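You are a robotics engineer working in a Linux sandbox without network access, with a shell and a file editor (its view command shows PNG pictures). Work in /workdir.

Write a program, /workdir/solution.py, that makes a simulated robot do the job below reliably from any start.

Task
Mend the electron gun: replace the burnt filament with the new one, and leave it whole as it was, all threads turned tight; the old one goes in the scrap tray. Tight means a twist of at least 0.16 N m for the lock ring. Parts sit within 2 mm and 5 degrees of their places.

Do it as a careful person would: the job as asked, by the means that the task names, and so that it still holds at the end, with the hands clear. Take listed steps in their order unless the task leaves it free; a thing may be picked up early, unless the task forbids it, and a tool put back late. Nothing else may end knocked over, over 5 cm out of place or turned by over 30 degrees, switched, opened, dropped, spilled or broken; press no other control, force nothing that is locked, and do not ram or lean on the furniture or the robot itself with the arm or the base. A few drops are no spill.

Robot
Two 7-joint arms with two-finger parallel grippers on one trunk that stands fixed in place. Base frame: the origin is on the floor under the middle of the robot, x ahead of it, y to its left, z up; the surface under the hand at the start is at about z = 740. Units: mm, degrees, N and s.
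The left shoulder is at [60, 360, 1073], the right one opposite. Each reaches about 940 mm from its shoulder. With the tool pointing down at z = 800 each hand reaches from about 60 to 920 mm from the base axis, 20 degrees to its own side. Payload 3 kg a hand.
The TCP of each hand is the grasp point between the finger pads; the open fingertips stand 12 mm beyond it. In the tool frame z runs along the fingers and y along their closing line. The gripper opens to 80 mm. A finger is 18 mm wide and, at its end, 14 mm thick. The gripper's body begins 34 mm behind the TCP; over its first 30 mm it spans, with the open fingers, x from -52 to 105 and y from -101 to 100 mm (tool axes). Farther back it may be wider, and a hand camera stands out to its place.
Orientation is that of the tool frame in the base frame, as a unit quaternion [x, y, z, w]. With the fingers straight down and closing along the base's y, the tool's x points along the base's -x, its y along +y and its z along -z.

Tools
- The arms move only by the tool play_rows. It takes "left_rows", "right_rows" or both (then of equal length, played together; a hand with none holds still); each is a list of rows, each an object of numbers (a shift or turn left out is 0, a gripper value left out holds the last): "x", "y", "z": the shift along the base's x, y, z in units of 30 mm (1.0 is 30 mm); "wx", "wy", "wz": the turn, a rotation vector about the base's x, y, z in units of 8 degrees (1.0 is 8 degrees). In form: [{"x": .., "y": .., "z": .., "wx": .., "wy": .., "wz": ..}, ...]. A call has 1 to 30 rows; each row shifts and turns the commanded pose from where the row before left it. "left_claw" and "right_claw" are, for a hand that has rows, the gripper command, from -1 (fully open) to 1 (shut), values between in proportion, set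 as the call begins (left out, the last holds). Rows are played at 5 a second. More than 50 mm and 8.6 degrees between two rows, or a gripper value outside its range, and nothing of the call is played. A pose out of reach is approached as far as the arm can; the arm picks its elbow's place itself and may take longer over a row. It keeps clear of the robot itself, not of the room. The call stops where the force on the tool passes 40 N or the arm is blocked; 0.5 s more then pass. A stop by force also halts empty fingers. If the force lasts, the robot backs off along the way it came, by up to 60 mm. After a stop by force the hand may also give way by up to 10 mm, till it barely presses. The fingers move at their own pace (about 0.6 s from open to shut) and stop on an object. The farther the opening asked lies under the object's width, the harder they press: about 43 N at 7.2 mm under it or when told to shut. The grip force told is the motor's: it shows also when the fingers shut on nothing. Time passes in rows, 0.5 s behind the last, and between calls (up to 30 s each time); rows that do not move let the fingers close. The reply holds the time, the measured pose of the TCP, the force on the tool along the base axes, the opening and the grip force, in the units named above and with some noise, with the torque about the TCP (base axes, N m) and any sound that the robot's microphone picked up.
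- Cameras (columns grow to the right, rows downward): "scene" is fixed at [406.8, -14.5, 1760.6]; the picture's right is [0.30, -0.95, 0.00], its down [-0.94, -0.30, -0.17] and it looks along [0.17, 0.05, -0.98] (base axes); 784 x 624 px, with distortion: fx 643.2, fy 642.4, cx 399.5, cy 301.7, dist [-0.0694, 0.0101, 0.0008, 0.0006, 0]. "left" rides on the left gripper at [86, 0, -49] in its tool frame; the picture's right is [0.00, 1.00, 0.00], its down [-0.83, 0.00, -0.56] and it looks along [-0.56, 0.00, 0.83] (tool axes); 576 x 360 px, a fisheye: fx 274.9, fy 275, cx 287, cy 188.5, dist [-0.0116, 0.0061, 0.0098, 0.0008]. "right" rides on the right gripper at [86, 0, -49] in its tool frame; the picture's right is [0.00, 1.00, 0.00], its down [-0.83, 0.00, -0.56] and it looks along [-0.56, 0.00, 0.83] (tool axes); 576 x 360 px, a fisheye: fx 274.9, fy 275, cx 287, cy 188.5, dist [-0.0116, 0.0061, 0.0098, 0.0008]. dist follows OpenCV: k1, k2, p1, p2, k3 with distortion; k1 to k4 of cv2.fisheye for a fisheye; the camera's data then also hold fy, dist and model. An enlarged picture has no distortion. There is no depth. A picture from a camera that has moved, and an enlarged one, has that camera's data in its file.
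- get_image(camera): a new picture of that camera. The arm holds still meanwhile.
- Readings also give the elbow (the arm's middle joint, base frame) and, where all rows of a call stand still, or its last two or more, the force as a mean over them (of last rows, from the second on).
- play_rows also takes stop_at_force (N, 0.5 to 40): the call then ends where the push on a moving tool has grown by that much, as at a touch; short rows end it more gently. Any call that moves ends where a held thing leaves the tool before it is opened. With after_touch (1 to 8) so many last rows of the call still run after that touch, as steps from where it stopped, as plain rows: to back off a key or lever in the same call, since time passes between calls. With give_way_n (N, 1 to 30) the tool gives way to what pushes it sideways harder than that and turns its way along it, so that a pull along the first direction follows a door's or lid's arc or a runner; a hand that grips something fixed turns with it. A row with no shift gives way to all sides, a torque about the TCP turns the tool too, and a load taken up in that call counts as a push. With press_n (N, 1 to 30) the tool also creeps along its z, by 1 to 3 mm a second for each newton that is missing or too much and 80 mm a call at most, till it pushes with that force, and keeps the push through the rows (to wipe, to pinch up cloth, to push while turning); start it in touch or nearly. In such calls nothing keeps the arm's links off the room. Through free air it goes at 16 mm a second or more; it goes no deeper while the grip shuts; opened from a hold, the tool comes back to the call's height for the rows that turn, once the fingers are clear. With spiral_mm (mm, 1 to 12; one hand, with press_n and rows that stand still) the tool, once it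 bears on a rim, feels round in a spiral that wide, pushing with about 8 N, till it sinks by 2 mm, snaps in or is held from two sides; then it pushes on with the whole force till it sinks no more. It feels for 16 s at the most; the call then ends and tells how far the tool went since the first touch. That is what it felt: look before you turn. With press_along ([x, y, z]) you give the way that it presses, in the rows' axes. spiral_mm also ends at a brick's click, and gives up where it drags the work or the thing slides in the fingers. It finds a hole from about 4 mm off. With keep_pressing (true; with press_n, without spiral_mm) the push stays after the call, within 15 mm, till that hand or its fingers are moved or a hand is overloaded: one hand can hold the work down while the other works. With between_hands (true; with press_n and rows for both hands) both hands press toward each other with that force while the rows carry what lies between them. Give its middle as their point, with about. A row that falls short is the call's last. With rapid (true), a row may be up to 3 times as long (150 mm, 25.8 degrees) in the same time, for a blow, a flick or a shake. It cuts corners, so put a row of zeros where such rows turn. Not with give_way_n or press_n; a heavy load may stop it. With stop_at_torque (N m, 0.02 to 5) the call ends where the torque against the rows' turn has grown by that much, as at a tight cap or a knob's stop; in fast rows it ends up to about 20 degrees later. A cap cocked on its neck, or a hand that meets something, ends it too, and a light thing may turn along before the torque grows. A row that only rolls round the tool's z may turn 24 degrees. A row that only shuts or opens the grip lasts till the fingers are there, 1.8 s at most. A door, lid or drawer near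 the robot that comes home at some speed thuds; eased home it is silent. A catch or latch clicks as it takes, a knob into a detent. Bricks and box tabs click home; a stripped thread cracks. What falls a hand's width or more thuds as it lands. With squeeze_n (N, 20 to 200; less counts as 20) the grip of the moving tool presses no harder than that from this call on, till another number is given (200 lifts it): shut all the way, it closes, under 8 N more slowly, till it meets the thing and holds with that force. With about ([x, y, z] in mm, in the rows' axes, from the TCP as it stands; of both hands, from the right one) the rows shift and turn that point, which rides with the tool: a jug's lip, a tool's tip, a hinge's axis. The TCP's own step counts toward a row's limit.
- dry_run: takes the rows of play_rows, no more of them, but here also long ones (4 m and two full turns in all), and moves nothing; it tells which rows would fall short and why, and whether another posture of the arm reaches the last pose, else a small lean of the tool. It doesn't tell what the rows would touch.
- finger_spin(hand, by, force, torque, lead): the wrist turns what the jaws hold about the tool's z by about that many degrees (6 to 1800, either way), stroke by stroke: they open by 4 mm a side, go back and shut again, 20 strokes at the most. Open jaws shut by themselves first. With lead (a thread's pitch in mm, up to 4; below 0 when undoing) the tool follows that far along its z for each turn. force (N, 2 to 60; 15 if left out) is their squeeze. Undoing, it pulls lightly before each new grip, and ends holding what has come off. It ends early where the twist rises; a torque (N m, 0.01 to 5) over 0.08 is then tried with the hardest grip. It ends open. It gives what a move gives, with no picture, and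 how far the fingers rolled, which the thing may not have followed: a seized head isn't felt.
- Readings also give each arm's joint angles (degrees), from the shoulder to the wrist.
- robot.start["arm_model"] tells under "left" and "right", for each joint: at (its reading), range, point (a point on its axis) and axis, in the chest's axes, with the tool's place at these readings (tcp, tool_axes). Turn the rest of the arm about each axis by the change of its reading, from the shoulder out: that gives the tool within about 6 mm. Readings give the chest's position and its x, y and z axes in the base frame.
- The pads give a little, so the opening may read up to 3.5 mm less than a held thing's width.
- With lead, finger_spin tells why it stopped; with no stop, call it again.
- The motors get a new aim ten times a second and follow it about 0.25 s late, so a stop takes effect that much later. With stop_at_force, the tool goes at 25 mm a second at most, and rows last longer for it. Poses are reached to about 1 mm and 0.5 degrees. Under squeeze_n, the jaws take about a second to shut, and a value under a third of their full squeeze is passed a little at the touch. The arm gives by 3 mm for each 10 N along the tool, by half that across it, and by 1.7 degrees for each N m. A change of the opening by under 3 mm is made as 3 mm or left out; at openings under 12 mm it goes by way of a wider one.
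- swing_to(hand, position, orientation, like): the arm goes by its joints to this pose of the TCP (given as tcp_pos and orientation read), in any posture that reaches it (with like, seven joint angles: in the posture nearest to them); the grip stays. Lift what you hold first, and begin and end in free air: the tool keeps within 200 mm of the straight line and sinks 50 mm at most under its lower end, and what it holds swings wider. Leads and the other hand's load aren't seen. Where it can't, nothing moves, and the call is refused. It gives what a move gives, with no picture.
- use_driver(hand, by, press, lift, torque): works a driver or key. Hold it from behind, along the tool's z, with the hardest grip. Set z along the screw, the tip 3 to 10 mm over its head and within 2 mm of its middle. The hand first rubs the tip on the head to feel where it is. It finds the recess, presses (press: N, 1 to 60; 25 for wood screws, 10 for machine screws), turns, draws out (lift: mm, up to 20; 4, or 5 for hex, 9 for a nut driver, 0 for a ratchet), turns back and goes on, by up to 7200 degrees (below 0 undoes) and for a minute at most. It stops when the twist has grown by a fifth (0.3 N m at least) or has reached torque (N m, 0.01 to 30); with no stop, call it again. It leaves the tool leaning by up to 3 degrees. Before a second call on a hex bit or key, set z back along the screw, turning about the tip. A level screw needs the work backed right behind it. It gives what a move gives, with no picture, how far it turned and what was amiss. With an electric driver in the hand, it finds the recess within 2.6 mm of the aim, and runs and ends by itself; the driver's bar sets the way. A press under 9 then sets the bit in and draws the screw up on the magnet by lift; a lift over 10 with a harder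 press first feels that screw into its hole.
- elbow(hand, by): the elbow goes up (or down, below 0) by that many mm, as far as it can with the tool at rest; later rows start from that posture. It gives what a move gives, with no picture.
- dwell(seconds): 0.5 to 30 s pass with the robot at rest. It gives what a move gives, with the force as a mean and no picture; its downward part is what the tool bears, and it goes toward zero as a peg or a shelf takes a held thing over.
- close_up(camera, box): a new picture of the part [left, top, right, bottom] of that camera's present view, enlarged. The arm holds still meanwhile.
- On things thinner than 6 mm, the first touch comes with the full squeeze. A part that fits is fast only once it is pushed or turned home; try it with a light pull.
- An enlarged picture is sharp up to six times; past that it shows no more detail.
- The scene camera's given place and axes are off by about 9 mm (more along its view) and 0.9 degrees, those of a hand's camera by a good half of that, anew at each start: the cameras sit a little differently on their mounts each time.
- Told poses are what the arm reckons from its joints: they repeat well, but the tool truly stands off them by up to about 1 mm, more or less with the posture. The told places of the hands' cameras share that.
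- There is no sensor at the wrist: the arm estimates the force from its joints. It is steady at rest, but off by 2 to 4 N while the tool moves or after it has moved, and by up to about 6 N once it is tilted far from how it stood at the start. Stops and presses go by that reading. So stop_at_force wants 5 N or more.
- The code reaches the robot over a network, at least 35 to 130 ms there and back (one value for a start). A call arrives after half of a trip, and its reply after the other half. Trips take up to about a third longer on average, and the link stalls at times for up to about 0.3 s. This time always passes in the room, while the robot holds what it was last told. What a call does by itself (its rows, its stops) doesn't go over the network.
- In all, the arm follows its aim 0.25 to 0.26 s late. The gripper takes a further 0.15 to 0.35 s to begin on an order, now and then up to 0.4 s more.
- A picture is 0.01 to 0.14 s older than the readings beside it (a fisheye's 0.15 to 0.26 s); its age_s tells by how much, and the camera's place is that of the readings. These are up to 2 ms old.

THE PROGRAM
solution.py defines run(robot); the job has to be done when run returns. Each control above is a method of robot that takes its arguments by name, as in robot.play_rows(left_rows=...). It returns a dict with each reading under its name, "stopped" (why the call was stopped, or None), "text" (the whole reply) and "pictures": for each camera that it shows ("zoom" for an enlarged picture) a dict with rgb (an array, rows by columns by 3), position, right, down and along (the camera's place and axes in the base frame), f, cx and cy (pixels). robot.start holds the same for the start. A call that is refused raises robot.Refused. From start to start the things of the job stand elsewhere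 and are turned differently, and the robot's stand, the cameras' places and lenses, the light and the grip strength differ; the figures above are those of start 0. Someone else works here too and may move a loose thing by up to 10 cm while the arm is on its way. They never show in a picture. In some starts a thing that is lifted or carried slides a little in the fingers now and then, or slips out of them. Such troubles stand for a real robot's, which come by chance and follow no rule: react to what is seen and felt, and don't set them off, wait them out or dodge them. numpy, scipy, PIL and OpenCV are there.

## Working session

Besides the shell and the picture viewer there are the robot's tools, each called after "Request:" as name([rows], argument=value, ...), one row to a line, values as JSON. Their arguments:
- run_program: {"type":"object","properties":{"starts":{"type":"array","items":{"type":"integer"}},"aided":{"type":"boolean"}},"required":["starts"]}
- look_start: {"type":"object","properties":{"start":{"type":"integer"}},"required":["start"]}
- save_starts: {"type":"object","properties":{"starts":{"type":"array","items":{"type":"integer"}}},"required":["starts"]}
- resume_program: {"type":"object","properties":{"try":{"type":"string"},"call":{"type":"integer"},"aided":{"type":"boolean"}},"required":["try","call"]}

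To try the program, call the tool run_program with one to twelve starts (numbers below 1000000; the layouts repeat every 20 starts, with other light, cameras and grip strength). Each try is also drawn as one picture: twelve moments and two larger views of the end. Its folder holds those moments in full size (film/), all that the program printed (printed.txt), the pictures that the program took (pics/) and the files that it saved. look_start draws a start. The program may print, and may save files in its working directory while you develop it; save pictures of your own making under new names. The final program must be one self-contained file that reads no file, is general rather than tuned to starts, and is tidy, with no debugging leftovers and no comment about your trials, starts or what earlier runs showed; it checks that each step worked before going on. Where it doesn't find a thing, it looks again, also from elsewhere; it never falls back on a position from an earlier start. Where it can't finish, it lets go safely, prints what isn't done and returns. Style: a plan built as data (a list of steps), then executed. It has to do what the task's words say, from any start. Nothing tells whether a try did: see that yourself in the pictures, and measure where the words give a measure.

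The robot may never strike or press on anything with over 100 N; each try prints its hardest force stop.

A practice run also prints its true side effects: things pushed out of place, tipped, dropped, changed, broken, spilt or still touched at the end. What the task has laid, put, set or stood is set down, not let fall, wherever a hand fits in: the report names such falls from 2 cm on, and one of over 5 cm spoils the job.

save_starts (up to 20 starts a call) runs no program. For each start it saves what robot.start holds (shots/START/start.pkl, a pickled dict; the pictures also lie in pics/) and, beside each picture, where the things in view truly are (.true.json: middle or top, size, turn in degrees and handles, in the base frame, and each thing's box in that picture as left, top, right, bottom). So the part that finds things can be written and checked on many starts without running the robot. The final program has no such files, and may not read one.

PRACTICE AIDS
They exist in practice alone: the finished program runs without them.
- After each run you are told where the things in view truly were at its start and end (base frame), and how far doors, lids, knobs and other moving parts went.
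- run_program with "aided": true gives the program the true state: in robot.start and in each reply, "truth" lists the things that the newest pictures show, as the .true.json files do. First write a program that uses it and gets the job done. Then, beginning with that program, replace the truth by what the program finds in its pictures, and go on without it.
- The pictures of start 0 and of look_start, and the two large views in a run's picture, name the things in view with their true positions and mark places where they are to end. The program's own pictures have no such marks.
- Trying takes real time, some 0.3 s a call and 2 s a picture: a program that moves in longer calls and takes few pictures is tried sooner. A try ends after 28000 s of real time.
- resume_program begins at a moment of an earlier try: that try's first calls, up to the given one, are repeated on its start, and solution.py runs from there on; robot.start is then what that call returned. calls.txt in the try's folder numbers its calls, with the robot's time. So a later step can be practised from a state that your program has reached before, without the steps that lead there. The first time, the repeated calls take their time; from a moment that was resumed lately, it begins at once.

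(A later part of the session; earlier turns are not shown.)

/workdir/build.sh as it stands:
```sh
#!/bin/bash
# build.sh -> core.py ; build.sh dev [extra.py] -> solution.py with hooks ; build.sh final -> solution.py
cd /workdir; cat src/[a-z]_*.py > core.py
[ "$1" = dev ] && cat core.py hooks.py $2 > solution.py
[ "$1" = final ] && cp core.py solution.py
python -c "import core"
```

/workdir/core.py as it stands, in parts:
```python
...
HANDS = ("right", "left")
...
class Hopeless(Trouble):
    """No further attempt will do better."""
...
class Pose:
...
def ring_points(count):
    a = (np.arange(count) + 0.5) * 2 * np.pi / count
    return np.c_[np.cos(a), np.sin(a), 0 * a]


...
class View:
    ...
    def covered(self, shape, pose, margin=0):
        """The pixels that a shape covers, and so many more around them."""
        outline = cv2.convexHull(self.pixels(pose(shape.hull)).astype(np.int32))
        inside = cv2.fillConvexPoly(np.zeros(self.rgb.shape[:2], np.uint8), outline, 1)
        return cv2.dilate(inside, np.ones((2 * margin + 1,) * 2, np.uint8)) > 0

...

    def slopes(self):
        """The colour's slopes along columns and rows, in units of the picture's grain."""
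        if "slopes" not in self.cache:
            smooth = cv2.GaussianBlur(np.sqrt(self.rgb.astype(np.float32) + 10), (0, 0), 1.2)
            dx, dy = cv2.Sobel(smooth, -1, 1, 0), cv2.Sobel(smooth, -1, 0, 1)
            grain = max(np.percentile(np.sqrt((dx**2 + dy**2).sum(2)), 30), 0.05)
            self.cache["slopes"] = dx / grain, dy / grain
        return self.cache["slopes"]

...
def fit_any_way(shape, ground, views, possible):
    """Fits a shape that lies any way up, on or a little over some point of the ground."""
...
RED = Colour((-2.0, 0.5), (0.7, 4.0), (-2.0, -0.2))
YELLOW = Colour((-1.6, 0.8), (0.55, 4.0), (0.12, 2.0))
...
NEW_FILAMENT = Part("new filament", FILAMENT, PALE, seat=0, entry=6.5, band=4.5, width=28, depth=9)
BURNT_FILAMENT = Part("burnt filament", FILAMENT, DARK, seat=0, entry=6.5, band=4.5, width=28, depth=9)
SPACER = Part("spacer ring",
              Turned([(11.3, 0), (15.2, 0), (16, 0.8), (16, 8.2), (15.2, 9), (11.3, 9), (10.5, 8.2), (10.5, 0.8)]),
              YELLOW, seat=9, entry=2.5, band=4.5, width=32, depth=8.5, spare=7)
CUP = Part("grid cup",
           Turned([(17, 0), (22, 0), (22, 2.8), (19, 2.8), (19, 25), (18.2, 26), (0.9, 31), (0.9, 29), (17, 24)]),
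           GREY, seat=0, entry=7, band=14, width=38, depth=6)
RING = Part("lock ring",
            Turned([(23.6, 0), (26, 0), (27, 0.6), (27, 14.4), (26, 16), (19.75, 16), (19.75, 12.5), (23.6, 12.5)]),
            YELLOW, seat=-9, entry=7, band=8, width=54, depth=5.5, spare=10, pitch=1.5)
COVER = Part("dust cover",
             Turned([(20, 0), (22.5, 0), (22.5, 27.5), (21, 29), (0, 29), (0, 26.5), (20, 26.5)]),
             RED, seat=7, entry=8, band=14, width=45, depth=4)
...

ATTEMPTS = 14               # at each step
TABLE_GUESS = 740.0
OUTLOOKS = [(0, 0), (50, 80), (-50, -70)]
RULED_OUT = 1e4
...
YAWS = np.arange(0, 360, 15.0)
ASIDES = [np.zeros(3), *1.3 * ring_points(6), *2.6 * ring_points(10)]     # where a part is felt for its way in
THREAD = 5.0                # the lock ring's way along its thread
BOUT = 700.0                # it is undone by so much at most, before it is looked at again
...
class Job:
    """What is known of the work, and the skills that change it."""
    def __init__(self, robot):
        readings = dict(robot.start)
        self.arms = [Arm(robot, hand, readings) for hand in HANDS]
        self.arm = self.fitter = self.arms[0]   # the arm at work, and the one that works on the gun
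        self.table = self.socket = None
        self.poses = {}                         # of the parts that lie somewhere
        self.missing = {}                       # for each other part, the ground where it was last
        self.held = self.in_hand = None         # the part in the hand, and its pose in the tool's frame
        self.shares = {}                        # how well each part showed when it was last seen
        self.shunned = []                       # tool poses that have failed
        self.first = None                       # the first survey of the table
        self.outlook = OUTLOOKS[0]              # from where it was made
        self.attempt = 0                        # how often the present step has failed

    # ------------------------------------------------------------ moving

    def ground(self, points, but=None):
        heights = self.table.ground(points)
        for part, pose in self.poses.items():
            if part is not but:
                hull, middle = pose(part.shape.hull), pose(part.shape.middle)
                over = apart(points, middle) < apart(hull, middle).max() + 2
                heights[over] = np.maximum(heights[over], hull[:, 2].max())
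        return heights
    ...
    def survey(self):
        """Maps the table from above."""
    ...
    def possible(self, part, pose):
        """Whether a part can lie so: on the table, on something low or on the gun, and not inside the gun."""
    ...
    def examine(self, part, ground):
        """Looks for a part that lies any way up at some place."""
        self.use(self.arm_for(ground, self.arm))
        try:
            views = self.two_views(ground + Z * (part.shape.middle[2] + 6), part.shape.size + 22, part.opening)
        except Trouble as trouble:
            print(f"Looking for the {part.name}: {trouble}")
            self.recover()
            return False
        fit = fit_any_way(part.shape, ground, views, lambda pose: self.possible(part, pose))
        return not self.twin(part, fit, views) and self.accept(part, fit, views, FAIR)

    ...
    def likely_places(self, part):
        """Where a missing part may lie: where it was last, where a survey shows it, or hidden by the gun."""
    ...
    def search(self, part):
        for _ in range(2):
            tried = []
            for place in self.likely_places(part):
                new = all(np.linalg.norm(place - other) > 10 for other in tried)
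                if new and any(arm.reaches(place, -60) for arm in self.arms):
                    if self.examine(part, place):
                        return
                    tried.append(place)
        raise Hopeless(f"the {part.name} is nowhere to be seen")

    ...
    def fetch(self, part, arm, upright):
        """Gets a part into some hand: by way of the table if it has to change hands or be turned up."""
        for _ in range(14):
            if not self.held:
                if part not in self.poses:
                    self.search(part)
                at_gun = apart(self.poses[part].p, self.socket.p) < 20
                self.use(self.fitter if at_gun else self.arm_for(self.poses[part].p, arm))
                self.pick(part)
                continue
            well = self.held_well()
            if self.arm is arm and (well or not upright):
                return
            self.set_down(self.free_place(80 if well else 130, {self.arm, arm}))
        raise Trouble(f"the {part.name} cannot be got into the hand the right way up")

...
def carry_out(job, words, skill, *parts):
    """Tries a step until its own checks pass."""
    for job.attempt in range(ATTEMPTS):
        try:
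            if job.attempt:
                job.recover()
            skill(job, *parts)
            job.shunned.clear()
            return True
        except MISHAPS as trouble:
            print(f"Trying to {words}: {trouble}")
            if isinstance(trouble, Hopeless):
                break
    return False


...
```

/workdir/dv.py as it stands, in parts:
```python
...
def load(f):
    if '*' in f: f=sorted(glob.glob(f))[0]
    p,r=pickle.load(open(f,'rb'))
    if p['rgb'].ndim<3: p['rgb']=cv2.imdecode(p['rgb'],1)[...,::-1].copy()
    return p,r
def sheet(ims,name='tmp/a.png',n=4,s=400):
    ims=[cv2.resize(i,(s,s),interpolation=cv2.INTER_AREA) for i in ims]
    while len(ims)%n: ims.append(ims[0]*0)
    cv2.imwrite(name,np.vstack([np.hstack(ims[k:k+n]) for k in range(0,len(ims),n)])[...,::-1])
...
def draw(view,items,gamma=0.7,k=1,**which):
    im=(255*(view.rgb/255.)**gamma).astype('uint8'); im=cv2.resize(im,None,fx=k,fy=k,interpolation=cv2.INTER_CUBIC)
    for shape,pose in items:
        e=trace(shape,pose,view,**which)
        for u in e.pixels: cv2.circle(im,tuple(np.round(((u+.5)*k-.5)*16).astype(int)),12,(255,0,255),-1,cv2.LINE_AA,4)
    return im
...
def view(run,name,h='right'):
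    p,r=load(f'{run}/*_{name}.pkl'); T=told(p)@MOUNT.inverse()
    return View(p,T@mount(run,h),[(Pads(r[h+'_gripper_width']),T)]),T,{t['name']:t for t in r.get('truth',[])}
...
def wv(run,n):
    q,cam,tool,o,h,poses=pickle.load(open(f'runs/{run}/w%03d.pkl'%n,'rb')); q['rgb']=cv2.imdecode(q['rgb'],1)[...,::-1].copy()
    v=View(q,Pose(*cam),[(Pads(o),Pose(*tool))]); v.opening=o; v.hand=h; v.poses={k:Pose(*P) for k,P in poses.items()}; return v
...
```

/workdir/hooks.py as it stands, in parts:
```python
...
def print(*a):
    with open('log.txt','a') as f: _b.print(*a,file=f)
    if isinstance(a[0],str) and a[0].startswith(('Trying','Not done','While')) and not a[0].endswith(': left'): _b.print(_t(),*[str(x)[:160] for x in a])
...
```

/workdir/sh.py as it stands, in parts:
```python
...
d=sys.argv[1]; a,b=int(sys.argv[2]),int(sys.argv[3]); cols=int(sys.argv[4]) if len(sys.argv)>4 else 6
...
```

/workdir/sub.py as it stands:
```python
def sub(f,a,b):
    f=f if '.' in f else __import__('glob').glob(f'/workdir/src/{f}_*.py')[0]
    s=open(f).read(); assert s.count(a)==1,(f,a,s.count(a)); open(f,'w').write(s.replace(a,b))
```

View /workdir/runs/047_start300/film.png

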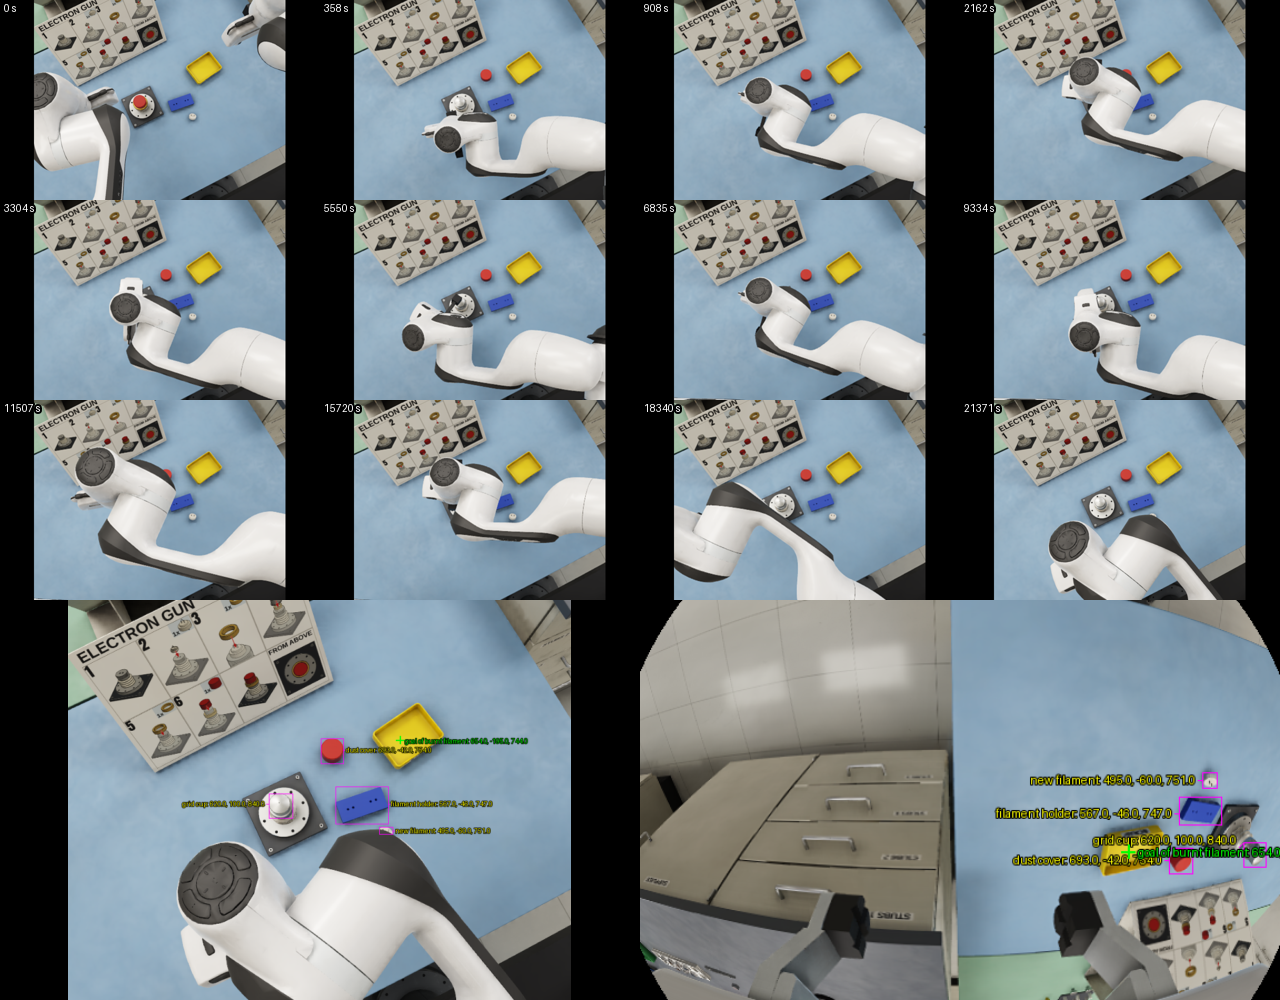

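```bash
cd /workdir && cat dv.py sh.py | head -50; python - <<'E'
import pickle,cv2,numpy as np
from core import *
ims=[]
for n in (15,36,37,38):
    q,cam,tool,op,hand,P=pickle.load(open(f'runs/047_start300/w{n:03d}.pkl','rb'))
    rgb=cv2.imdecode(q['rgb'],1); ims.append(cv2.resize(rgb,(400,400)))
cv2.imwrite('tmp/a.png',np.hstack(ims))
E
python - <<'E'
import glob,re,numpy as np
for f in sorted(glob.glob('/workdir/runs/0[1-9]*_start*/log.txt')):
    L=open(f).read().split('\n'); gun=None; held=None
    for i,l in enumerate(L):
        m=re.search(r'saw w\d+ x\d dust cover \[(.*?)\]',l)
        if m and gun is None: gun=np.array(m.group(1).split(),float)
        m=re.search(r'held w\d+ (\w+ \w+)',l)
        if m: held=m.group(1)
        m=re.search(r'held thing left.*\] \[([^\]]*)\] [-\d.]+ \[',l)
        if m and gun is not None:
            p=np.array(m.group(1).split(),float)
            t=[x for x in L[i+1:i+3] if x.startswith('Trying')]
            s=next((re.search(r'saw w\d+ x\d (\w+ \w+) \[(.*?)\] tilt ([\d.]+)',x) for x in L[i:] if ' saw ' in x),None)
            if s:
                q=np.array(s.group(2).split(),float)
                print(f.split('/')[3][:16].ljust(16),s.group(1).ljust(14),'from gun %3.0f z %3.0f'%(np.hypot(*(p-gun)[:2]),p[2]),'-> rolled %3.0f tilt %3.0f z %3.0f'%(np.hypot(*(q-p)[:2]),float(s.group(3)),q[2]),t[0][10:22] if t else '')
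E
```

```text
import pickle,glob,cv2,numpy as np
def load(f):
    if '*' in f: f=sorted(glob.glob(f))[0]
    p,r=pickle.load(open(f,'rb'))
    if p['rgb'].ndim<3: p['rgb']=cv2.imdecode(p['rgb'],1)[...,::-1].copy()
    return p,r
def sheet(ims,name='tmp/a.png',n=4,s=400):
    ims=[cv2.resize(i,(s,s),interpolation=cv2.INTER_AREA) for i in ims]
    while len(ims)%n: ims.append(ims[0]*0)
    cv2.imwrite(name,np.vstack([np.hstack(ims[k:k+n]) for k in range(0,len(ims),n)])[...,::-1])
from core import *
MOUNT=Pose(np.array([86,0,-49.]),np.array([[0,1,0],[-.8275,0,-.5615],[-.5615,0,.8275]]).T)
def told(p): return Pose(np.array(p['position'],float),Rotation.from_matrix(np.array([p['right'],p['down'],p['along']]).T).as_matrix())
def draw(view,items,gamma=0.7,k=1,**which):
    im=(255*(view.rgb/255.)**gamma).astype('uint8'); im=cv2.resize(im,None,fx=k,fy=k,interpolation=cv2.INTER_CUBIC)
    for shape,pose in items:
        e=trace(shape,pose,view,**which)
        for u in e.pixels: cv2.circle(im,tuple(np.round(((u+.5)*k-.5)*16).astype(int)),12,(255,0,255),-1,cv2.LINE_AA,4)
    return im
np.set_printoptions(precision=2,suppress=True,linewidth=160)

_M={}
def mount(run,h='right'):
    if (run,h) not in _M:
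        p,r=load(f'{run}/*fing30.pkl' if '010' in run else f'{run}/*{h}fing24.pkl'); _M[run,h]=fit_mount(View(p,MOUNT),r[h+'_gripper_width']).pose
    return _M[run,h]
def view(run,name,h='right'):
    p,r=load(f'{run}/*_{name}.pkl'); T=told(p)@MOUNT.inverse()
    return View(p,T@mount(run,h),[(Pads(r[h+'_gripper_width']),T)]),T,{t['name']:t for t in r.get('truth',[])}
import json
def truth(s):
    T={}
    for f in glob.glob(f'shots/{s%20}/**/*.true.json',recursive=True):
        j=json.load(open(f)); j=j if isinstance(j,list) else j.get('things',j)
        for t in j: T[t['name']]=t
    return T
def wv(run,n):
    q,cam,tool,o,h,poses=pickle.load(open(f'runs/{run}/w%03d.pkl'%n,'rb')); q['rgb']=cv2.imdecode(q['rgb'],1)[...,::-1].copy()
    v=View(q,Pose(*cam),[(Pads(o),Pose(*tool))]); v.opening=o; v.hand=h; v.poses={k:Pose(*P) for k,P in poses.items()}; return v
def told_mount(v): return v.tool.inverse()@told(v.picture)
import sys,glob,cv2,numpy as np,os
d=sys.argv[1]; a,b=int(sys.argv[2]),int(sys.argv[3]); cols=int(sys.argv[4]) if len(sys.argv)>4 else 6
fs=[f for f in sorted(glob.glob(f'runs/{d}/pics/*.png')+glob.glob(f'runs/{d}/pics/*.jpg')) if a<=int(os.path.basename(f)[:3])<=b]
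W=1500//cols; ims=[]
for f in fs:
    im=cv2.imread(f); s=W/max(im.shape[:2]); im=cv2.resize(im,None,fx=s,fy=s,interpolation=cv2.INTER_AREA)
    c=np.zeros((W,W,3),np.uint8); c[:im.shape[0],:im.shape[1]]=im[:W,:W]; cv2.putText(c,os.path.basename(f)[:-4],(3,14),0,0.45,(0,0,255),1); ims.append(c)
while len(ims)%cols: ims.append(np.zeros((W,W,3),np.uint8))
cv2.imwrite('tmp/a.png',np.vstack([np.hstack(ims[i:i+cols]) for i in range(0,len(ims),cols)])); print(len(fs))
015_start63      grid cup       from gun 184 z 844 -> rolled  42 tilt   0 z 755 take off the
015_start69      spacer ring    from gun 110 z 831 -> rolled 399 tilt  90 z 756 take off the
015_start75      spacer ring    from gun 218 z 782 -> rolled  16 tilt   1 z 745 take off the
015_start76      spacer ring    from gun 161 z 771 -> rolled   1 tilt   1 z 745 put back the
016_start82      grid cup       from gun 163 z 848 -> rolled 154 tilt   0 z 754 take off the
019_start83      lock ring      from gun   5 z 894 -> rolled   4 tilt   1 z 826 unscrew the 
023_start82      dust cover     from gun   6 z 890 -> rolled   7 tilt   1 z 845 take off the
023_start82      dust cover     from gun 122 z 867 -> rolled 158 tilt 179 z 755 take off the
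025_start102     spacer ring    from gun 242 z 852 -> rolled  28 tilt   0 z 745 put back the
025_start102     grid cup       from gun 198 z 861 -> rolled   7 tilt   1 z 756 put back the
025_start103     lock ring      from gun 124 z 871 -> rolled  83 tilt 180 z 748 unscrew the 
025_start107     grid cup       from gun 160 z 779 -> rolled  24 tilt   0 z 755 take off the
025_start110     lock ring      from gun   1 z 886 -> rolled   1 tilt   1 z 827 unscrew the 
025_start111     spacer ring    from gun 161 z 859 -> rolled   7 tilt   0 z 744 put back the
025_start111     grid cup       from gun 161 z 867 -> rolled  70 tilt 180 z 755 put back the
025_start111     grid cup       from gun 176 z 783 -> rolled 125 tilt  98 z 760 put back the
025_start111     grid cup       from gun 294 z 860 -> rolled  10 tilt   0 z 755 put back the
025_start111     grid cup       from gun 304 z 855 -> rolled  12 tilt   0 z 755 put back the
036_start128     lock ring      from gun 161 z 859 -> rolled  16 tilt   0 z 748 unscrew the 
036_start131     dust cover     from gun 160 z 795 -> rolled  30 tilt   0 z 754 take off the
036_start131     spacer ring    from gun 149 z 840 -> rolled  68 tilt   1 z 744 take off the
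036_start131     grid cup       from gun 160 z 867 -> rolled  13 tilt   1 z 755 put back the
037_start143     lock ring      from gun 161 z 876 -> rolled  15 tilt   0 z 747 put back the
037_start145     grid cup       from gun 161 z 866 -> rolled  24 tilt   0 z 755 put back the
038_start5815    dust cover     from gun   0 z 891 -> rolled   2 tilt   0 z 845 take off the
038_start5815    burnt filament from gun  91 z 869 -> rolled 117 tilt 145 z 750 put the burn
039_start72502   dust cover     from gun   1 z 891 -> rolled   1 tilt   0 z 846 take off the
039_start74704   grid cup       from gun 161 z 866 -> rolled  51 tilt   0 z 755 put back the
039_start78007   spacer ring    from gun 112 z 845 -> rolled 108 tilt   0 z 744 take off the
043_start203     spacer ring    from gun 110 z 825 -> rolled  23 tilt  39 z 769 take off the
043_start203     dust cover     from gun 150 z 877 -> rolled 103 tilt 180 z 755 put back the
043_start204     dust cover     from gun 136 z 865 -> rolled   6 tilt   0 z 754 take off the
043_start204     spacer ring    from gun 190 z 859 -> rolled   2 tilt   1 z 744 put back the
043_start204     dust cover     from gun 160 z 860 -> rolled  11 tilt   0 z 754 put back the
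043_start205     burnt filament from gun  89 z 872 -> rolled  21 tilt  90 z 753 put the burn
043_start213     dust cover     from gun 124 z 885 -> rolled 143 tilt 180 z 755 put back the
043_start216     spacer ring    from gun   1 z 867 -> rolled 139 tilt   1 z 744 put back the
045_start238     spacer ring    from gun 205 z 771 -> rolled   4 tilt   0 z 743 take off the
045_start245     spacer ring    from gun 161 z 834 -> rolled   2 tilt   1 z 744 put back the
046_start224     grid cup       from gun 161 z 846 -> rolled  72 tilt 160 z 755 take off the
047_start300     lock ring      from gun 109 z 868 -> rolled  65 tilt 114 z 788 unscrew the 
047_start310     new filament   from gun 298 z 778 -> rolled  17 tilt 144 z 751 plug in the 
047_start310     grid cup       from gun  23 z 874 -> rolled 339 tilt   1 z 756 put back the
```

View /workdir/tmp/a.png

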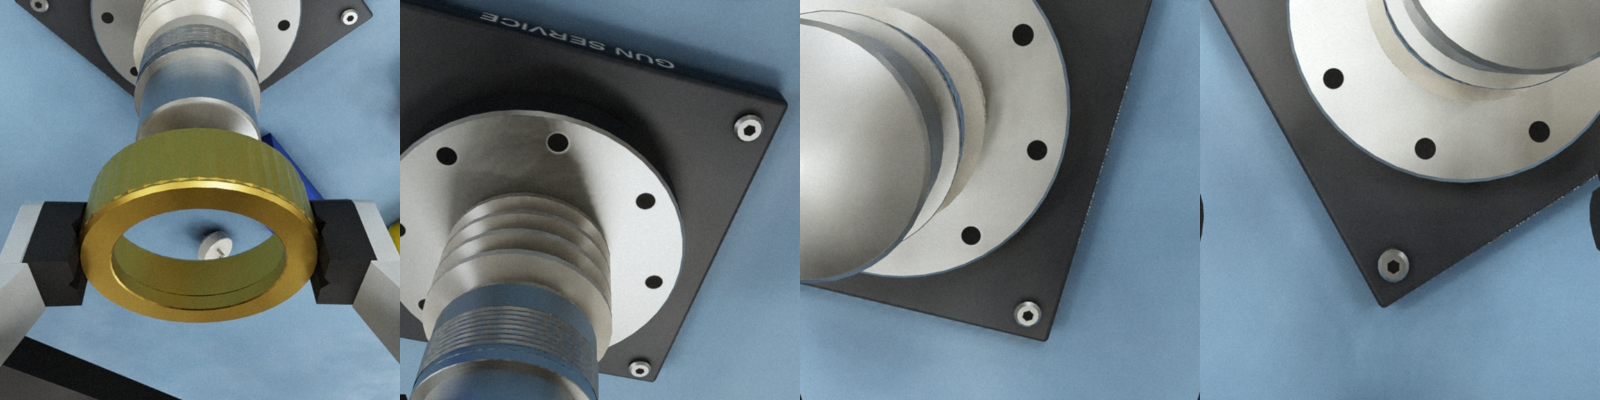

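```bash
cd /workdir && cat > t40.py <<'E'
import glob,re,os
from dv import *
parts={p.name:p for p in (RING,SPACER,COVER,CUP,NEW_FILAMENT,BURNT_FILAMENT)}
def warm(v,shape,pose):
    r,g,b=v.rgb[v.covered(shape,pose)].T+8.0
    return np.percentile(np.log(r/b),[50,75,90]) if len(r) else np.zeros(3)
for f in sorted(glob.glob('runs/0[2-9]*_start*/log.txt')):
    run=f.split('/')[1]; k=0
    for l in open(f):
        m=re.search(r'saw w(\d+) x2 (\w+ \w+) \[(.*?)\] tilt ([\d.]+) share ([\d.]+)',l)
        if not m or parts[m.group(2)] not in (RING,SPACER,COVER): continue
        n=int(m.group(1)); k+=1
        if k>4 or not os.path.exists(f'runs/{run}/w{n+1:03d}.pkl'): continue
        P=wv(run,n+1).poses.get(m.group(2))
        if P is None: continue
        print(run.ljust(16),m.group(2).ljust(12),m.group(4).rjust(6),m.group(5),*[warm(wv(run,j),parts[m.group(2)].shape,P) for j in (n-1,n)])
E
python t40.py
python - <<'E'
import glob,re
out=[]
for f in sorted(glob.glob('/workdir/runs/0[2-9]*_start*/log.txt')):
    t=t0=0
    for l in open(f):
        m=re.match(r'\s*([\d.]+) ',l)
        if m: t=float(m.group(1))
        if l.startswith('Done'): out.append((round(t-t0),f.split('/')[3],l.strip())); t0=t
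print(*sorted(out)[-8:],sep='\n')
E
```

```text
023_start81      dust cover    179.5 0.70 [1.1  1.47 1.7 ] [1.33 1.73 1.88]
023_start82      dust cover      1.3 0.79 [1.02 1.23 1.45] [1.37 1.47 1.56]
023_start82      dust cover    179.4 0.71 [1.33 1.77 2.04] [1.5  2.03 2.18]
023_start82      dust cover     90.0 0.76 [1.76 1.99 2.12] [1.38 1.5  1.57]
023_start82      lock ring       0.1 0.59 [0.63 0.93 1.08] [0.23 0.63 0.77]
023_start83      spacer ring     0.7 0.66 [0.96 1.18 1.26] [0.66 0.85 1.2 ]
023_start84      lock ring     179.7 0.39 [0.57 0.92 1.5 ] [0.59 1.07 1.51]
023_start84      lock ring      89.6 0.44 [0.72 1.1  1.27] [1.03 1.22 1.28]
023_start84      spacer ring     1.8 0.75 [0.36 0.68 0.97] [0.57 0.75 0.97]
023_start84      lock ring       0.7 0.59 [0.62 0.97 1.19] [0.52 0.78 0.92]
023_start86      dust cover     90.2 0.59 [1.22 1.42 1.58] [1.41 1.55 1.7 ]
023_start86      dust cover      0.3 0.68 [1.34 1.48 1.59] [0.89 1.03 1.24]
023_start86      lock ring       0.1 0.48 [0.54 1.04 1.12] [0.55 1.01 1.14]
023_start86      spacer ring     0.1 0.71 [0.51 0.62 0.86] [0.61 0.89 1.  ]
023_start88      spacer ring    40.9 0.71 [1.05 1.2  1.57] [1.13 1.29 1.46]
023_start94      lock ring     178.7 0.39 [0.54 0.93 1.52] [0.7  1.15 1.47]
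023_start94      lock ring      91.0 0.48 [0.72 1.02 1.19] [1.08 1.22 1.36]
023_start94      lock ring       0.1 0.54 [0.62 1.11 1.19] [0.62 0.89 1.03]
023_start95      dust cover    179.9 0.71 [1.16 1.51 1.75] [1.55 1.86 1.96]
023_start95      dust cover     89.8 0.78 [1.73 1.84 1.92] [1.46 1.56 1.62]
025_start101     dust cover      0.1 0.76 [1.1  1.21 1.35] [1.45 1.55 1.63]
025_start102     spacer ring     0.2 0.78 [0.47 0.61 0.84] [0.64 0.97 1.06]
025_start103     lock ring     179.9 0.40 [0.5  0.93 1.5 ] [0.65 1.05 1.42]
025_start103     lock ring      90.6 0.46 [0.65 0.98 1.18] [1.01 1.14 1.25]
025_start103     lock ring       0.1 0.56 [0.46 0.75 0.89] [0.57 0.87 1.08]
025_start110     lock ring       0.6 0.61 [0.6  0.91 1.14] [0.37 0.78 1.08]
025_start111     spacer ring     0.2 0.66 [0.47 0.97 1.02] [0.48 0.63 0.69]
036_start128     lock ring       0.2 0.52 [0.53 0.86 1.07] [0.5  1.06 1.13]
036_start131     dust cover      0.4 0.78 [1.14 1.23 1.3 ] [1.33 1.37 1.46]
036_start131     spacer ring     0.7 0.74 [0.68 0.99 1.08] [0.69 1.15 1.18]
037_start143     lock ring       0.4 0.50 [0.49 0.75 0.91] [0.52 1.12 1.17]
037_start146     lock ring       0.2 0.53 [0.42 0.69 0.83] [0.57 0.88 1.  ]
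038_start5815    dust cover      0.1 0.75 [1.09 1.24 1.44] [1.32 1.4  1.49]
039_start72502   dust cover      0.3 0.70 [1.08 1.25 1.44] [1.37 1.47 1.58]
039_start78007   spacer ring     0.3 0.74 [0.37 0.63 0.84] [0.65 0.89 0.94]
043_start203     spacer ring    39.2 0.59 [-0.34 -0.29 -0.04] [-0.04  0.05  0.07]
043_start203     spacer ring    42.6 0.71 [0.81 1.19 1.23] [1.01 1.14 1.2 ]
043_start203     dust cover    179.7 0.70 [1.3  1.65 1.86] [1.47 1.83 1.98]
043_start203     dust cover     90.4 0.74 [1.7  1.89 2.  ] [1.46 1.56 1.62]
043_start204     dust cover      0.2 0.75 [1.01 1.12 1.31] [1.7  1.78 1.84]
043_start204     spacer ring     0.8 0.73 [0.7  0.88 0.95] [0.69 0.81 0.94]
043_start204     dust cover      0.2 0.77 [1.08 1.2  1.4 ] [1.61 1.7  1.77]
043_start210     dust cover      0.4 0.80 [0.95 1.06 1.22] [1.13 1.18 1.31]
043_start213     dust cover    179.9 0.67 [1.25 1.63 1.89] [1.43 1.79 1.99]
043_start213     dust cover     90.5 0.63 [1.64 1.83 2.03] [1.4  1.5  1.57]
043_start216     spacer ring     0.6 0.70 [0.43 0.62 0.85] [0.64 1.03 1.12]
045_start225     spacer ring     1.0 0.74 [0.42 0.56 0.77] [0.59 0.74 0.79]
045_start238     spacer ring     0.1 0.80 [0.53 0.93 0.97] [0.5  0.96 1.  ]
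045_start245     spacer ring     1.0 0.80 [0.63 0.89 0.93] [0.64 0.76 0.9 ]
047_start300     lock ring     114.4 0.53 [-0.01  0.01  0.02] [-0.01  0.02  0.03]
047_start300     lock ring     114.1 0.53 [-0.01  0.01  0.02] [-0.01  0.02  0.03]
047_start300     lock ring     114.9 0.53 [-0.01  0.01  0.02] [-0.01  0.01  0.04]
047_start300     lock ring     114.6 0.53 [-0.01  0.01  0.02] [-0.01  0.01  0.03]
047_start306     lock ring       0.2 0.60 [0.42 0.71 0.83] [0.66 0.97 1.08]
(230, '023_start94', 'Done: take off the grid cup')
(232, '025_start105', 'Done: turn the lock ring tight')
(265, '023_start83', 'Done: put back the grid cup')
(266, '025_start103', 'Done: unscrew the lock ring and take it off')
(272, '023_start84', 'Done: unscrew the lock ring and take it off')
(272, '044_start205', 'Done: restore')
(276, '023_start94', 'Done: unscrew the lock ring and take it off')
(303, '025_start111', 'Done: put back the grid cup')
```

```bash
cd /workdir && grep -n -B4 -A14 "x2 spacer ring" runs/043_start203/log.txt | cut -c1-190 | head -40; python - <<'E'
import re
from dv import *
run='043_start203'; ims=[]
for l in open(f'runs/{run}/log.txt'):
    m=re.search(r'saw w(\d+) x2 spacer',l)
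    if m:
        n=int(m.group(1)); P=wv(run,n+1).poses['spacer ring']
        ims+=[draw(wv(run,j),[(SPACER.shape,P)]) for j in (n-1,n)]
sheet(ims)
E
```

```text
35- 219.3   feel right [570.  199.7 845.9] yaw -180 lean 0  off [0.1 0.2 0.6] j7 -119.7
36- 223.3   held w21 spacer ring True [ 0.6 -0.1  8.8] askew 0.4 share 0.75 moved [ 0.7 -0.1 -0.3] w 31.1 
37- 225.8     ! play_rows stopped in row 5 (right hand): the held thing left the tool; the comma [] [458.8 196.9 824.8] 0.0 [-0.7, 0.0, -1.0]
38-Trying to take off the spacer ring: stopped in row 5 (right hand): the held thing left the tool; the commanded pose is now the measured one
39: 251.1   saw w23 x2 spacer ring [475.3 181.  768.9] tilt 39.2 share 0.59  
40- 263.0   NO w24 x1 spacer ring [482.9 182.3 773.3] tilt 37.7 share 0.07  
41: 274.7   NO w26 x2 spacer ring [493.2 193.2 766.3] tilt 90.7 share 0.17  
42- 303.2   tray w30 [632.9   9.9 740.3] 87 truth [634.0, 11.0, 753.0] 0
43- 303.2   spots w30 [[480, 48]]
44: 331.8   saw w32 x2 spacer ring [482.3  48.2 753.5] tilt 42.6 share 0.71  truth [483.0, 48.0, 753.0] 42
45- 340.7   saw w33 x1 spacer ring [482.2  47.6 752.5] tilt 42.5 share 0.67  truth [483.0, 48.0, 753.0] 42
46- 345.7   feel right [479.5  47.5 760.6] yaw -179 lean -19  off [ 0.3 -0.3  0.3] j7 -75.3
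47- 349.5   held w34 spacer ring False [1.2 1.7 8.9] askew 28.5 share 0.61 moved [1.6 1.7 0.2] w 30.3 
48- 357.8   feel right [410.5 -26.5 754.9] yaw -210 lean 19  off [ 0.4 -0.3  1.5] j7 -86.9
49- 360.5   saw w35 x1 spacer ring [408.6 -25.3 744.3] tilt 0.3 share 0.82  truth [409.0, -25.0, 744.0] 0
50-Done: take off the spacer ring
51- 374.1   saw w36 x1 burnt filament [570.  199.8 830.9] tilt 0.2 share 0.61 spin 91 shade 0.34 truth [570.0, 200.0, 830.0] 0
52- 377.2   saw w37 x1 burnt filament [569.7 200.  830.5] tilt 0.1 share 0.70 spin 91 shade 0.28 truth [570.0, 200.0, 830.0] 0
53- 382.7   feel right [569.7 200.  837.5] yaw -239 lean 0  off [-0.4  0.1 -0.2] j7 -55.7
54- 386.9   held w38 burnt filament True [ 0.4 -0.   8.6] askew 0.2 share 0.70 moved [ 0.2 -0.  -0.2] w 26.7 spin 30
55- 392.8   tray w39 [635.7  11.3 740.3] 87 truth [634.0, 11.0, 753.0] 0
56- 397.3   feel right [636.   11.6 763.3] yaw 30 lean 0  off [-0.2  0.3  1.3] j7 19.6
57- 400.0   saw w40 x1 burnt filament [635.6  11.7 757.9] tilt 0.1 share 0.71 spin -1 shade 0.27 truth [636.0, 12.0, 757.0] 0
58- 403.5   tray w41 [635.7  11.2 740.3] 87 truth [634.0, 11.0, 753.0] 0
```

View /workdir/tmp/a.png

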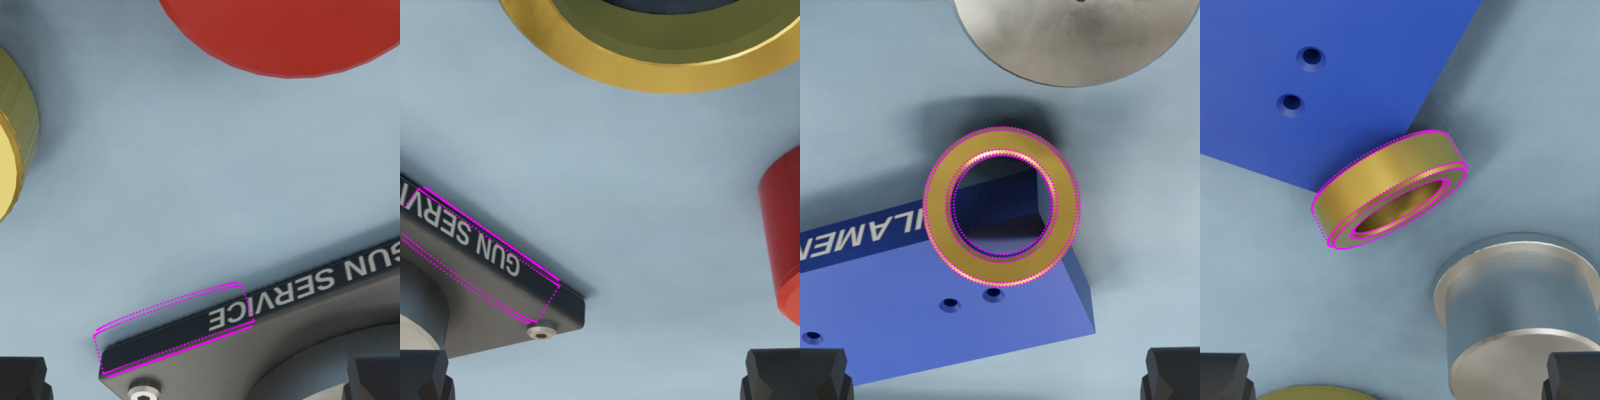

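```bash
cd /workdir && python - <<'E'
import glob,re
n=0
for f in sorted(glob.glob('/workdir/runs/0[2-9]*_start*/log.txt')):
    if '047_start300' in f: continue
    L=[l for l in open(f) if re.search(r' (saw|NO) w| feel |Done',l)]
    for i,(a,b) in enumerate(zip(L,L[1:])):
        if re.search(r'saw w\d+ x2',a):
            n+=1
            if ' NO ' in b: print(f.split('/')[3]); print(*[x[:150].rstrip() for x in L[i:i+4]],sep='\n')
print(n)
E
```

```text
043_start203
 251.1   saw w23 x2 spacer ring [475.3 181.  768.9] tilt 39.2 share 0.59
 263.0   NO w24 x1 spacer ring [482.9 182.3 773.3] tilt 37.7 share 0.07
 274.7   NO w26 x2 spacer ring [493.2 193.2 766.3] tilt 90.7 share 0.17
 331.8   saw w32 x2 spacer ring [482.3  48.2 753.5] tilt 42.6 share 0.71  truth [483.0, 48.0, 753.0] 42
122
```

```bash
cd /workdir && PYTHONPATH=. python - <<'E'
from sub import sub
sub('c','''    def slopes(self):
''','''    def warmth(self, shape, pose):
        """The share of a shape's pixels that are clearly red or yellow."""
        red, _, blue = self.rgb[self.covered(shape, pose)].T + 8.0
        return np.sum(red > 1.35 * blue) / max(len(red), 1)

    def slopes(self):
''')
sub('g','''        fit = fit_any_way(part.shape, ground, views, lambda pose: self.possible(part, pose))
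''','''
        def plausible(pose):
            dull = part.colour in (RED, YELLOW) and np.mean([view.warmth(part.shape, pose) for view in views]) < 0.2
            return not dull and self.possible(part, pose)

        fit = fit_any_way(part.shape, ground, views, plausible)
''')
sub('g','''ATTEMPTS = 14               # at each step
''','''ATTEMPTS = 14               # at each step
PATIENCE = 1200.0           # a step is given up after so long
''')
sub('g','''        self.attempt = 0                        # how often the present step has failed
''','''        self.attempt = 0                        # how often the present step has failed
        self.deadline = np.inf                  # when it is given up

    @property
    def clock(self):
        return self.arm.readings["clock"]

    def check_time(self):
        if self.clock > self.deadline:
            raise Hopeless("it takes too long")
''')
sub('g','''            for place in self.likely_places(part):
''','''            for place in self.likely_places(part):
                self.check_time()
''')
sub('g','''        for _ in range(14):
            if not self.held:
''','''        for _ in range(ATTEMPTS):
            self.check_time()
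            if not self.held:
''')
sub('h','''    for job.attempt in range(ATTEMPTS):
        try:
''','''    job.deadline = job.clock + PATIENCE
    for job.attempt in range(ATTEMPTS):
        try:
            job.check_time()
''')
sub('g','''ASIDES = [np.zeros(3), *1.3 * ring_points(6), *2.6 * ring_points(10)]     # where a part is felt for its way in
''','''ASIDES = np.r_[np.zeros((1, 3)), 1.3 * ring_points(6), 2.6 * ring_points(10)]   # where a part feels for its way in
''')
E
./build.sh && cat > t41.py <<'E'
import glob,re,os
from dv import *
parts={p.name:p for p in (RING,SPACER,COVER)}; out=[]
for f in sorted(glob.glob('runs/0[2-9]*_start*/log.txt')):
    run=f.split('/')[1]; k=0
    for l in open(f):
        m=re.search(r'saw w(\d+) x2 (\w+ \w+) ',l)
        if not m or m.group(2) not in parts: continue
        n=int(m.group(1)); k+=1
        if k>4 or not os.path.exists(f'runs/{run}/w{n+1:03d}.pkl'): continue
        P=wv(run,n+1).poses.get(m.group(2))
        if P is not None: out.append((round(float(np.mean([wv(run,j).warmth(parts[m.group(2)].shape,P) for j in (n-1,n)])),2),run,m.group(2)))
print(*sorted(out)[:10],sep='\n')
E
python t41.py; grep -n -B3 -A3 "held thing\|thud" runs/047_start300/calls.txt | head; awk '$2>180 && $2<192' runs/047_start300/calls.txt | head -20; grep -c . runs/047_start306/log.txt; grep -n -B3 -A3 "x2 lock ring" runs/047_start306/log.txt | cut -c1-150; grep -A3 "held w.. new fil" runs/047_start306/log.txt | cut -c1-150 | tail -4
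```

```text
(0.0, '043_start203', 'spacer ring')
(0.0, '047_start300', 'lock ring')
(0.0, '047_start300', 'lock ring')
(0.0, '047_start300', 'lock ring')
(0.0, '047_start300', 'lock ring')
(0.56, '023_start82', 'lock ring')
(0.57, '025_start110', 'lock ring')
(0.61, '036_start128', 'lock ring')
(0.61, '037_start146', 'lock ring')
(0.61, '047_start306', 'lock ring')
59 180.1 s play_rows
60 180.9 s play_rows
61 182.2 s play_rows
62 183.8 s play_rows
63 183.9 s close_up
64 184.7 s dry_run
65 186.2 s play_rows
66 187.1 s play_rows
67 188.3 s play_rows
68 190.7 s play_rows
69 190.9 s dry_run
105
72- 336.0   saw w43 x1 grid cup [570.3  -0.6 839.3] tilt 0.2 share 0.65  
73-Done: put back the grid cup
74- 339.7   NO w44 x1 lock ring [405.    4.7 750.9] tilt 3.9 share 0.01  
75: 347.4   NO w46 x2 lock ring [428.3  20.2 782.8] tilt 42.3 share 0.05  
76- 373.8   tray w50 [ 697.5 -144.   739.7] 180 
77- 373.8   spots w50 [[336, 21]]
78: 398.5   saw w52 x2 lock ring [335.3  20.3 747.9] tilt 0.2 share 0.60  
79- 405.7   saw w53 x1 lock ring [335.2  19.8 748.1] tilt 0.2 share 0.61  
80- 410.9   feel right [335.2  19.8 753.6] yaw 90 lean 0  off [-0.3 -0.2  0.6] j7 -6.1
81- 414.6   held w54 lock ring True [-0.1 -0.1  6.3] askew 0.2 share 0.70 moved [ 0.1 -0.1  0.2] w 52.5 
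 281.7   held w34 new filament True [-0.4 -0.1  8.5] askew 0.1 share 0.59 moved [-0.  0.  0.] w 26.8 spin -150
 286.9   feel right [570.3  -0.8 835.1] yaw -241 lean -0  off [-0.1 -0.2  1.6] j7 -68.0
 289.4   saw w35 x1 new filament [570.1  -0.7 830.1] tilt 0.4 share 0.54 spin -91 shade 0.85 
Done: plug in the new filament
```

```bash
cd /workdir && cat > inj4.py <<'E'
_init=Job.__init__
def _init2(s,r):
    s0=_pk.load(open('/workdir/shots/0/start.pkl','rb'))
    st=dict(s0); st.update({k:v for k,v in r.start.items() if k!='pictures'})
    st['pictures']={h:r.get_image(camera=h)['pictures'][h] for h in HANDS}; r.start=st; _init(s,r)
    for a in s.arms: a.easy_joints=np.array(s0[a.hand+'_joint angles'])
Job.__init__=_init2
def _restore(job):
    P=_pk.load(open('/workdir/runs/047_start300/w015.pkl','rb'))[5]
    job.arm=job.fitter=job.arms[0]; job.socket=Pose(np.array([619.5,100.2,823.4]))
    job.poses={p:Pose(*P[p.name]) for p in (COVER,CUP,SPACER,NEW_FILAMENT,BURNT_FILAMENT)}
    job.survey(); job.first=job.table.survey
    job.missing[RING]=np.array([534.7,168.6,739.4])
PLAN=[('restore',_restore)]+PLAN[2:]
E
./build.sh dev inj4.py
```

```text
(no output)
```

Request:
resume_program(try="047_start300", call=68)

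```text
start 300: the program ran to its end; ended at 1188 s after 274 calls; force stops 0; side effects: gun lock on the floor; picture: runs/048_start300/film.png
truly, at the start (base frame, mm): new filament middle [495.0, -60.0, 751.0], turned 58.0 degrees; dust cover middle [620.0, 100.0, 846.0], turned -90.0 degrees; lock ring middle [620.0, 100.0, 823.0], turned -90.0 degrees; gun scrap top [654.0, -195.0, 744.0], turned -81.0 degrees; scrap tray middle [654.0, -195.0, 753.0], turned -81.0 degrees; leaflet middle [922.0, 99.0, 873.0], turned -87.0 degrees; filament holder middle [567.0, -46.0, 747.0], turned -97.0 degrees
truly, at the end (base frame, mm): new filament middle [495.0, -60.0, 751.0], turned 58.0 degrees; grid cup middle [620.0, 100.0, 840.0], turned -90.0 degrees; dust cover middle [693.0, -42.0, 754.0], turned -90.0 degrees; gun scrap top [654.0, -195.0, 744.0], turned -81.0 degrees
1171.5 Trying to unscrew the lock ring and take it off: the lock ring is nowhere to be seen
1187.9 Not done: unscrew the lock ring and take it off; take off the grid cup; take off the spacer ring; put the burnt filament in the scrap tray; find the holes of th
```

```bash
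cd /workdir && grep -c " saw .*lock ring" runs/048_start300/log.txt; tail -4 runs/048_start300/log.txt | cut -c1-200; ./build.sh final && mkdir -p tmp/src_v5 && cp src/* tmp/src_v5/ && cp solution.py tmp/solution_v5.py && awk 'length>120' solution.py | wc -l && wc -l solution.py && grep -nE "open\(|pickle|truth|import |print\(" solution.py; python -m pyflakes solution.py 2>&1 | head; md5sum solution.py
```

```text
0
1142.8   NO w74 x2 lock ring [629.7 126.4 802.5] tilt 83.1 share 0.00  
1171.5   NO w76 x2 lock ring [587.8  67.5 780.2] tilt 55.4 share 0.00  
Trying to unscrew the lock ring and take it off: the lock ring is nowhere to be seen
Not done: unscrew the lock ring and take it off; take off the grid cup; take off the spacer ring; put the burnt filament in the scrap tray; find the holes of the socket; plug in the new filament; put 
0
1641 solution.py
6:from dataclasses import dataclass, field
8:import cv2
9:import numpy as np
10:from scipy import ndimage
11:from scipy.spatial.transform import Rotation
1205:            print(f"Looking for the {part.name}: {trouble}")
1592:                print(f"While letting go: {trouble}")
1628:            print(f"Trying to {words}: {trouble}")
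1639:            print("Not done: " + "; ".join(words for words, *_ in PLAN[index:]))
1641:        print(f"Done: {step[0]}")
python3.13: No module named pyflakes
7f41a7147c2fe7bea03e39e71067d908  solution.py
```

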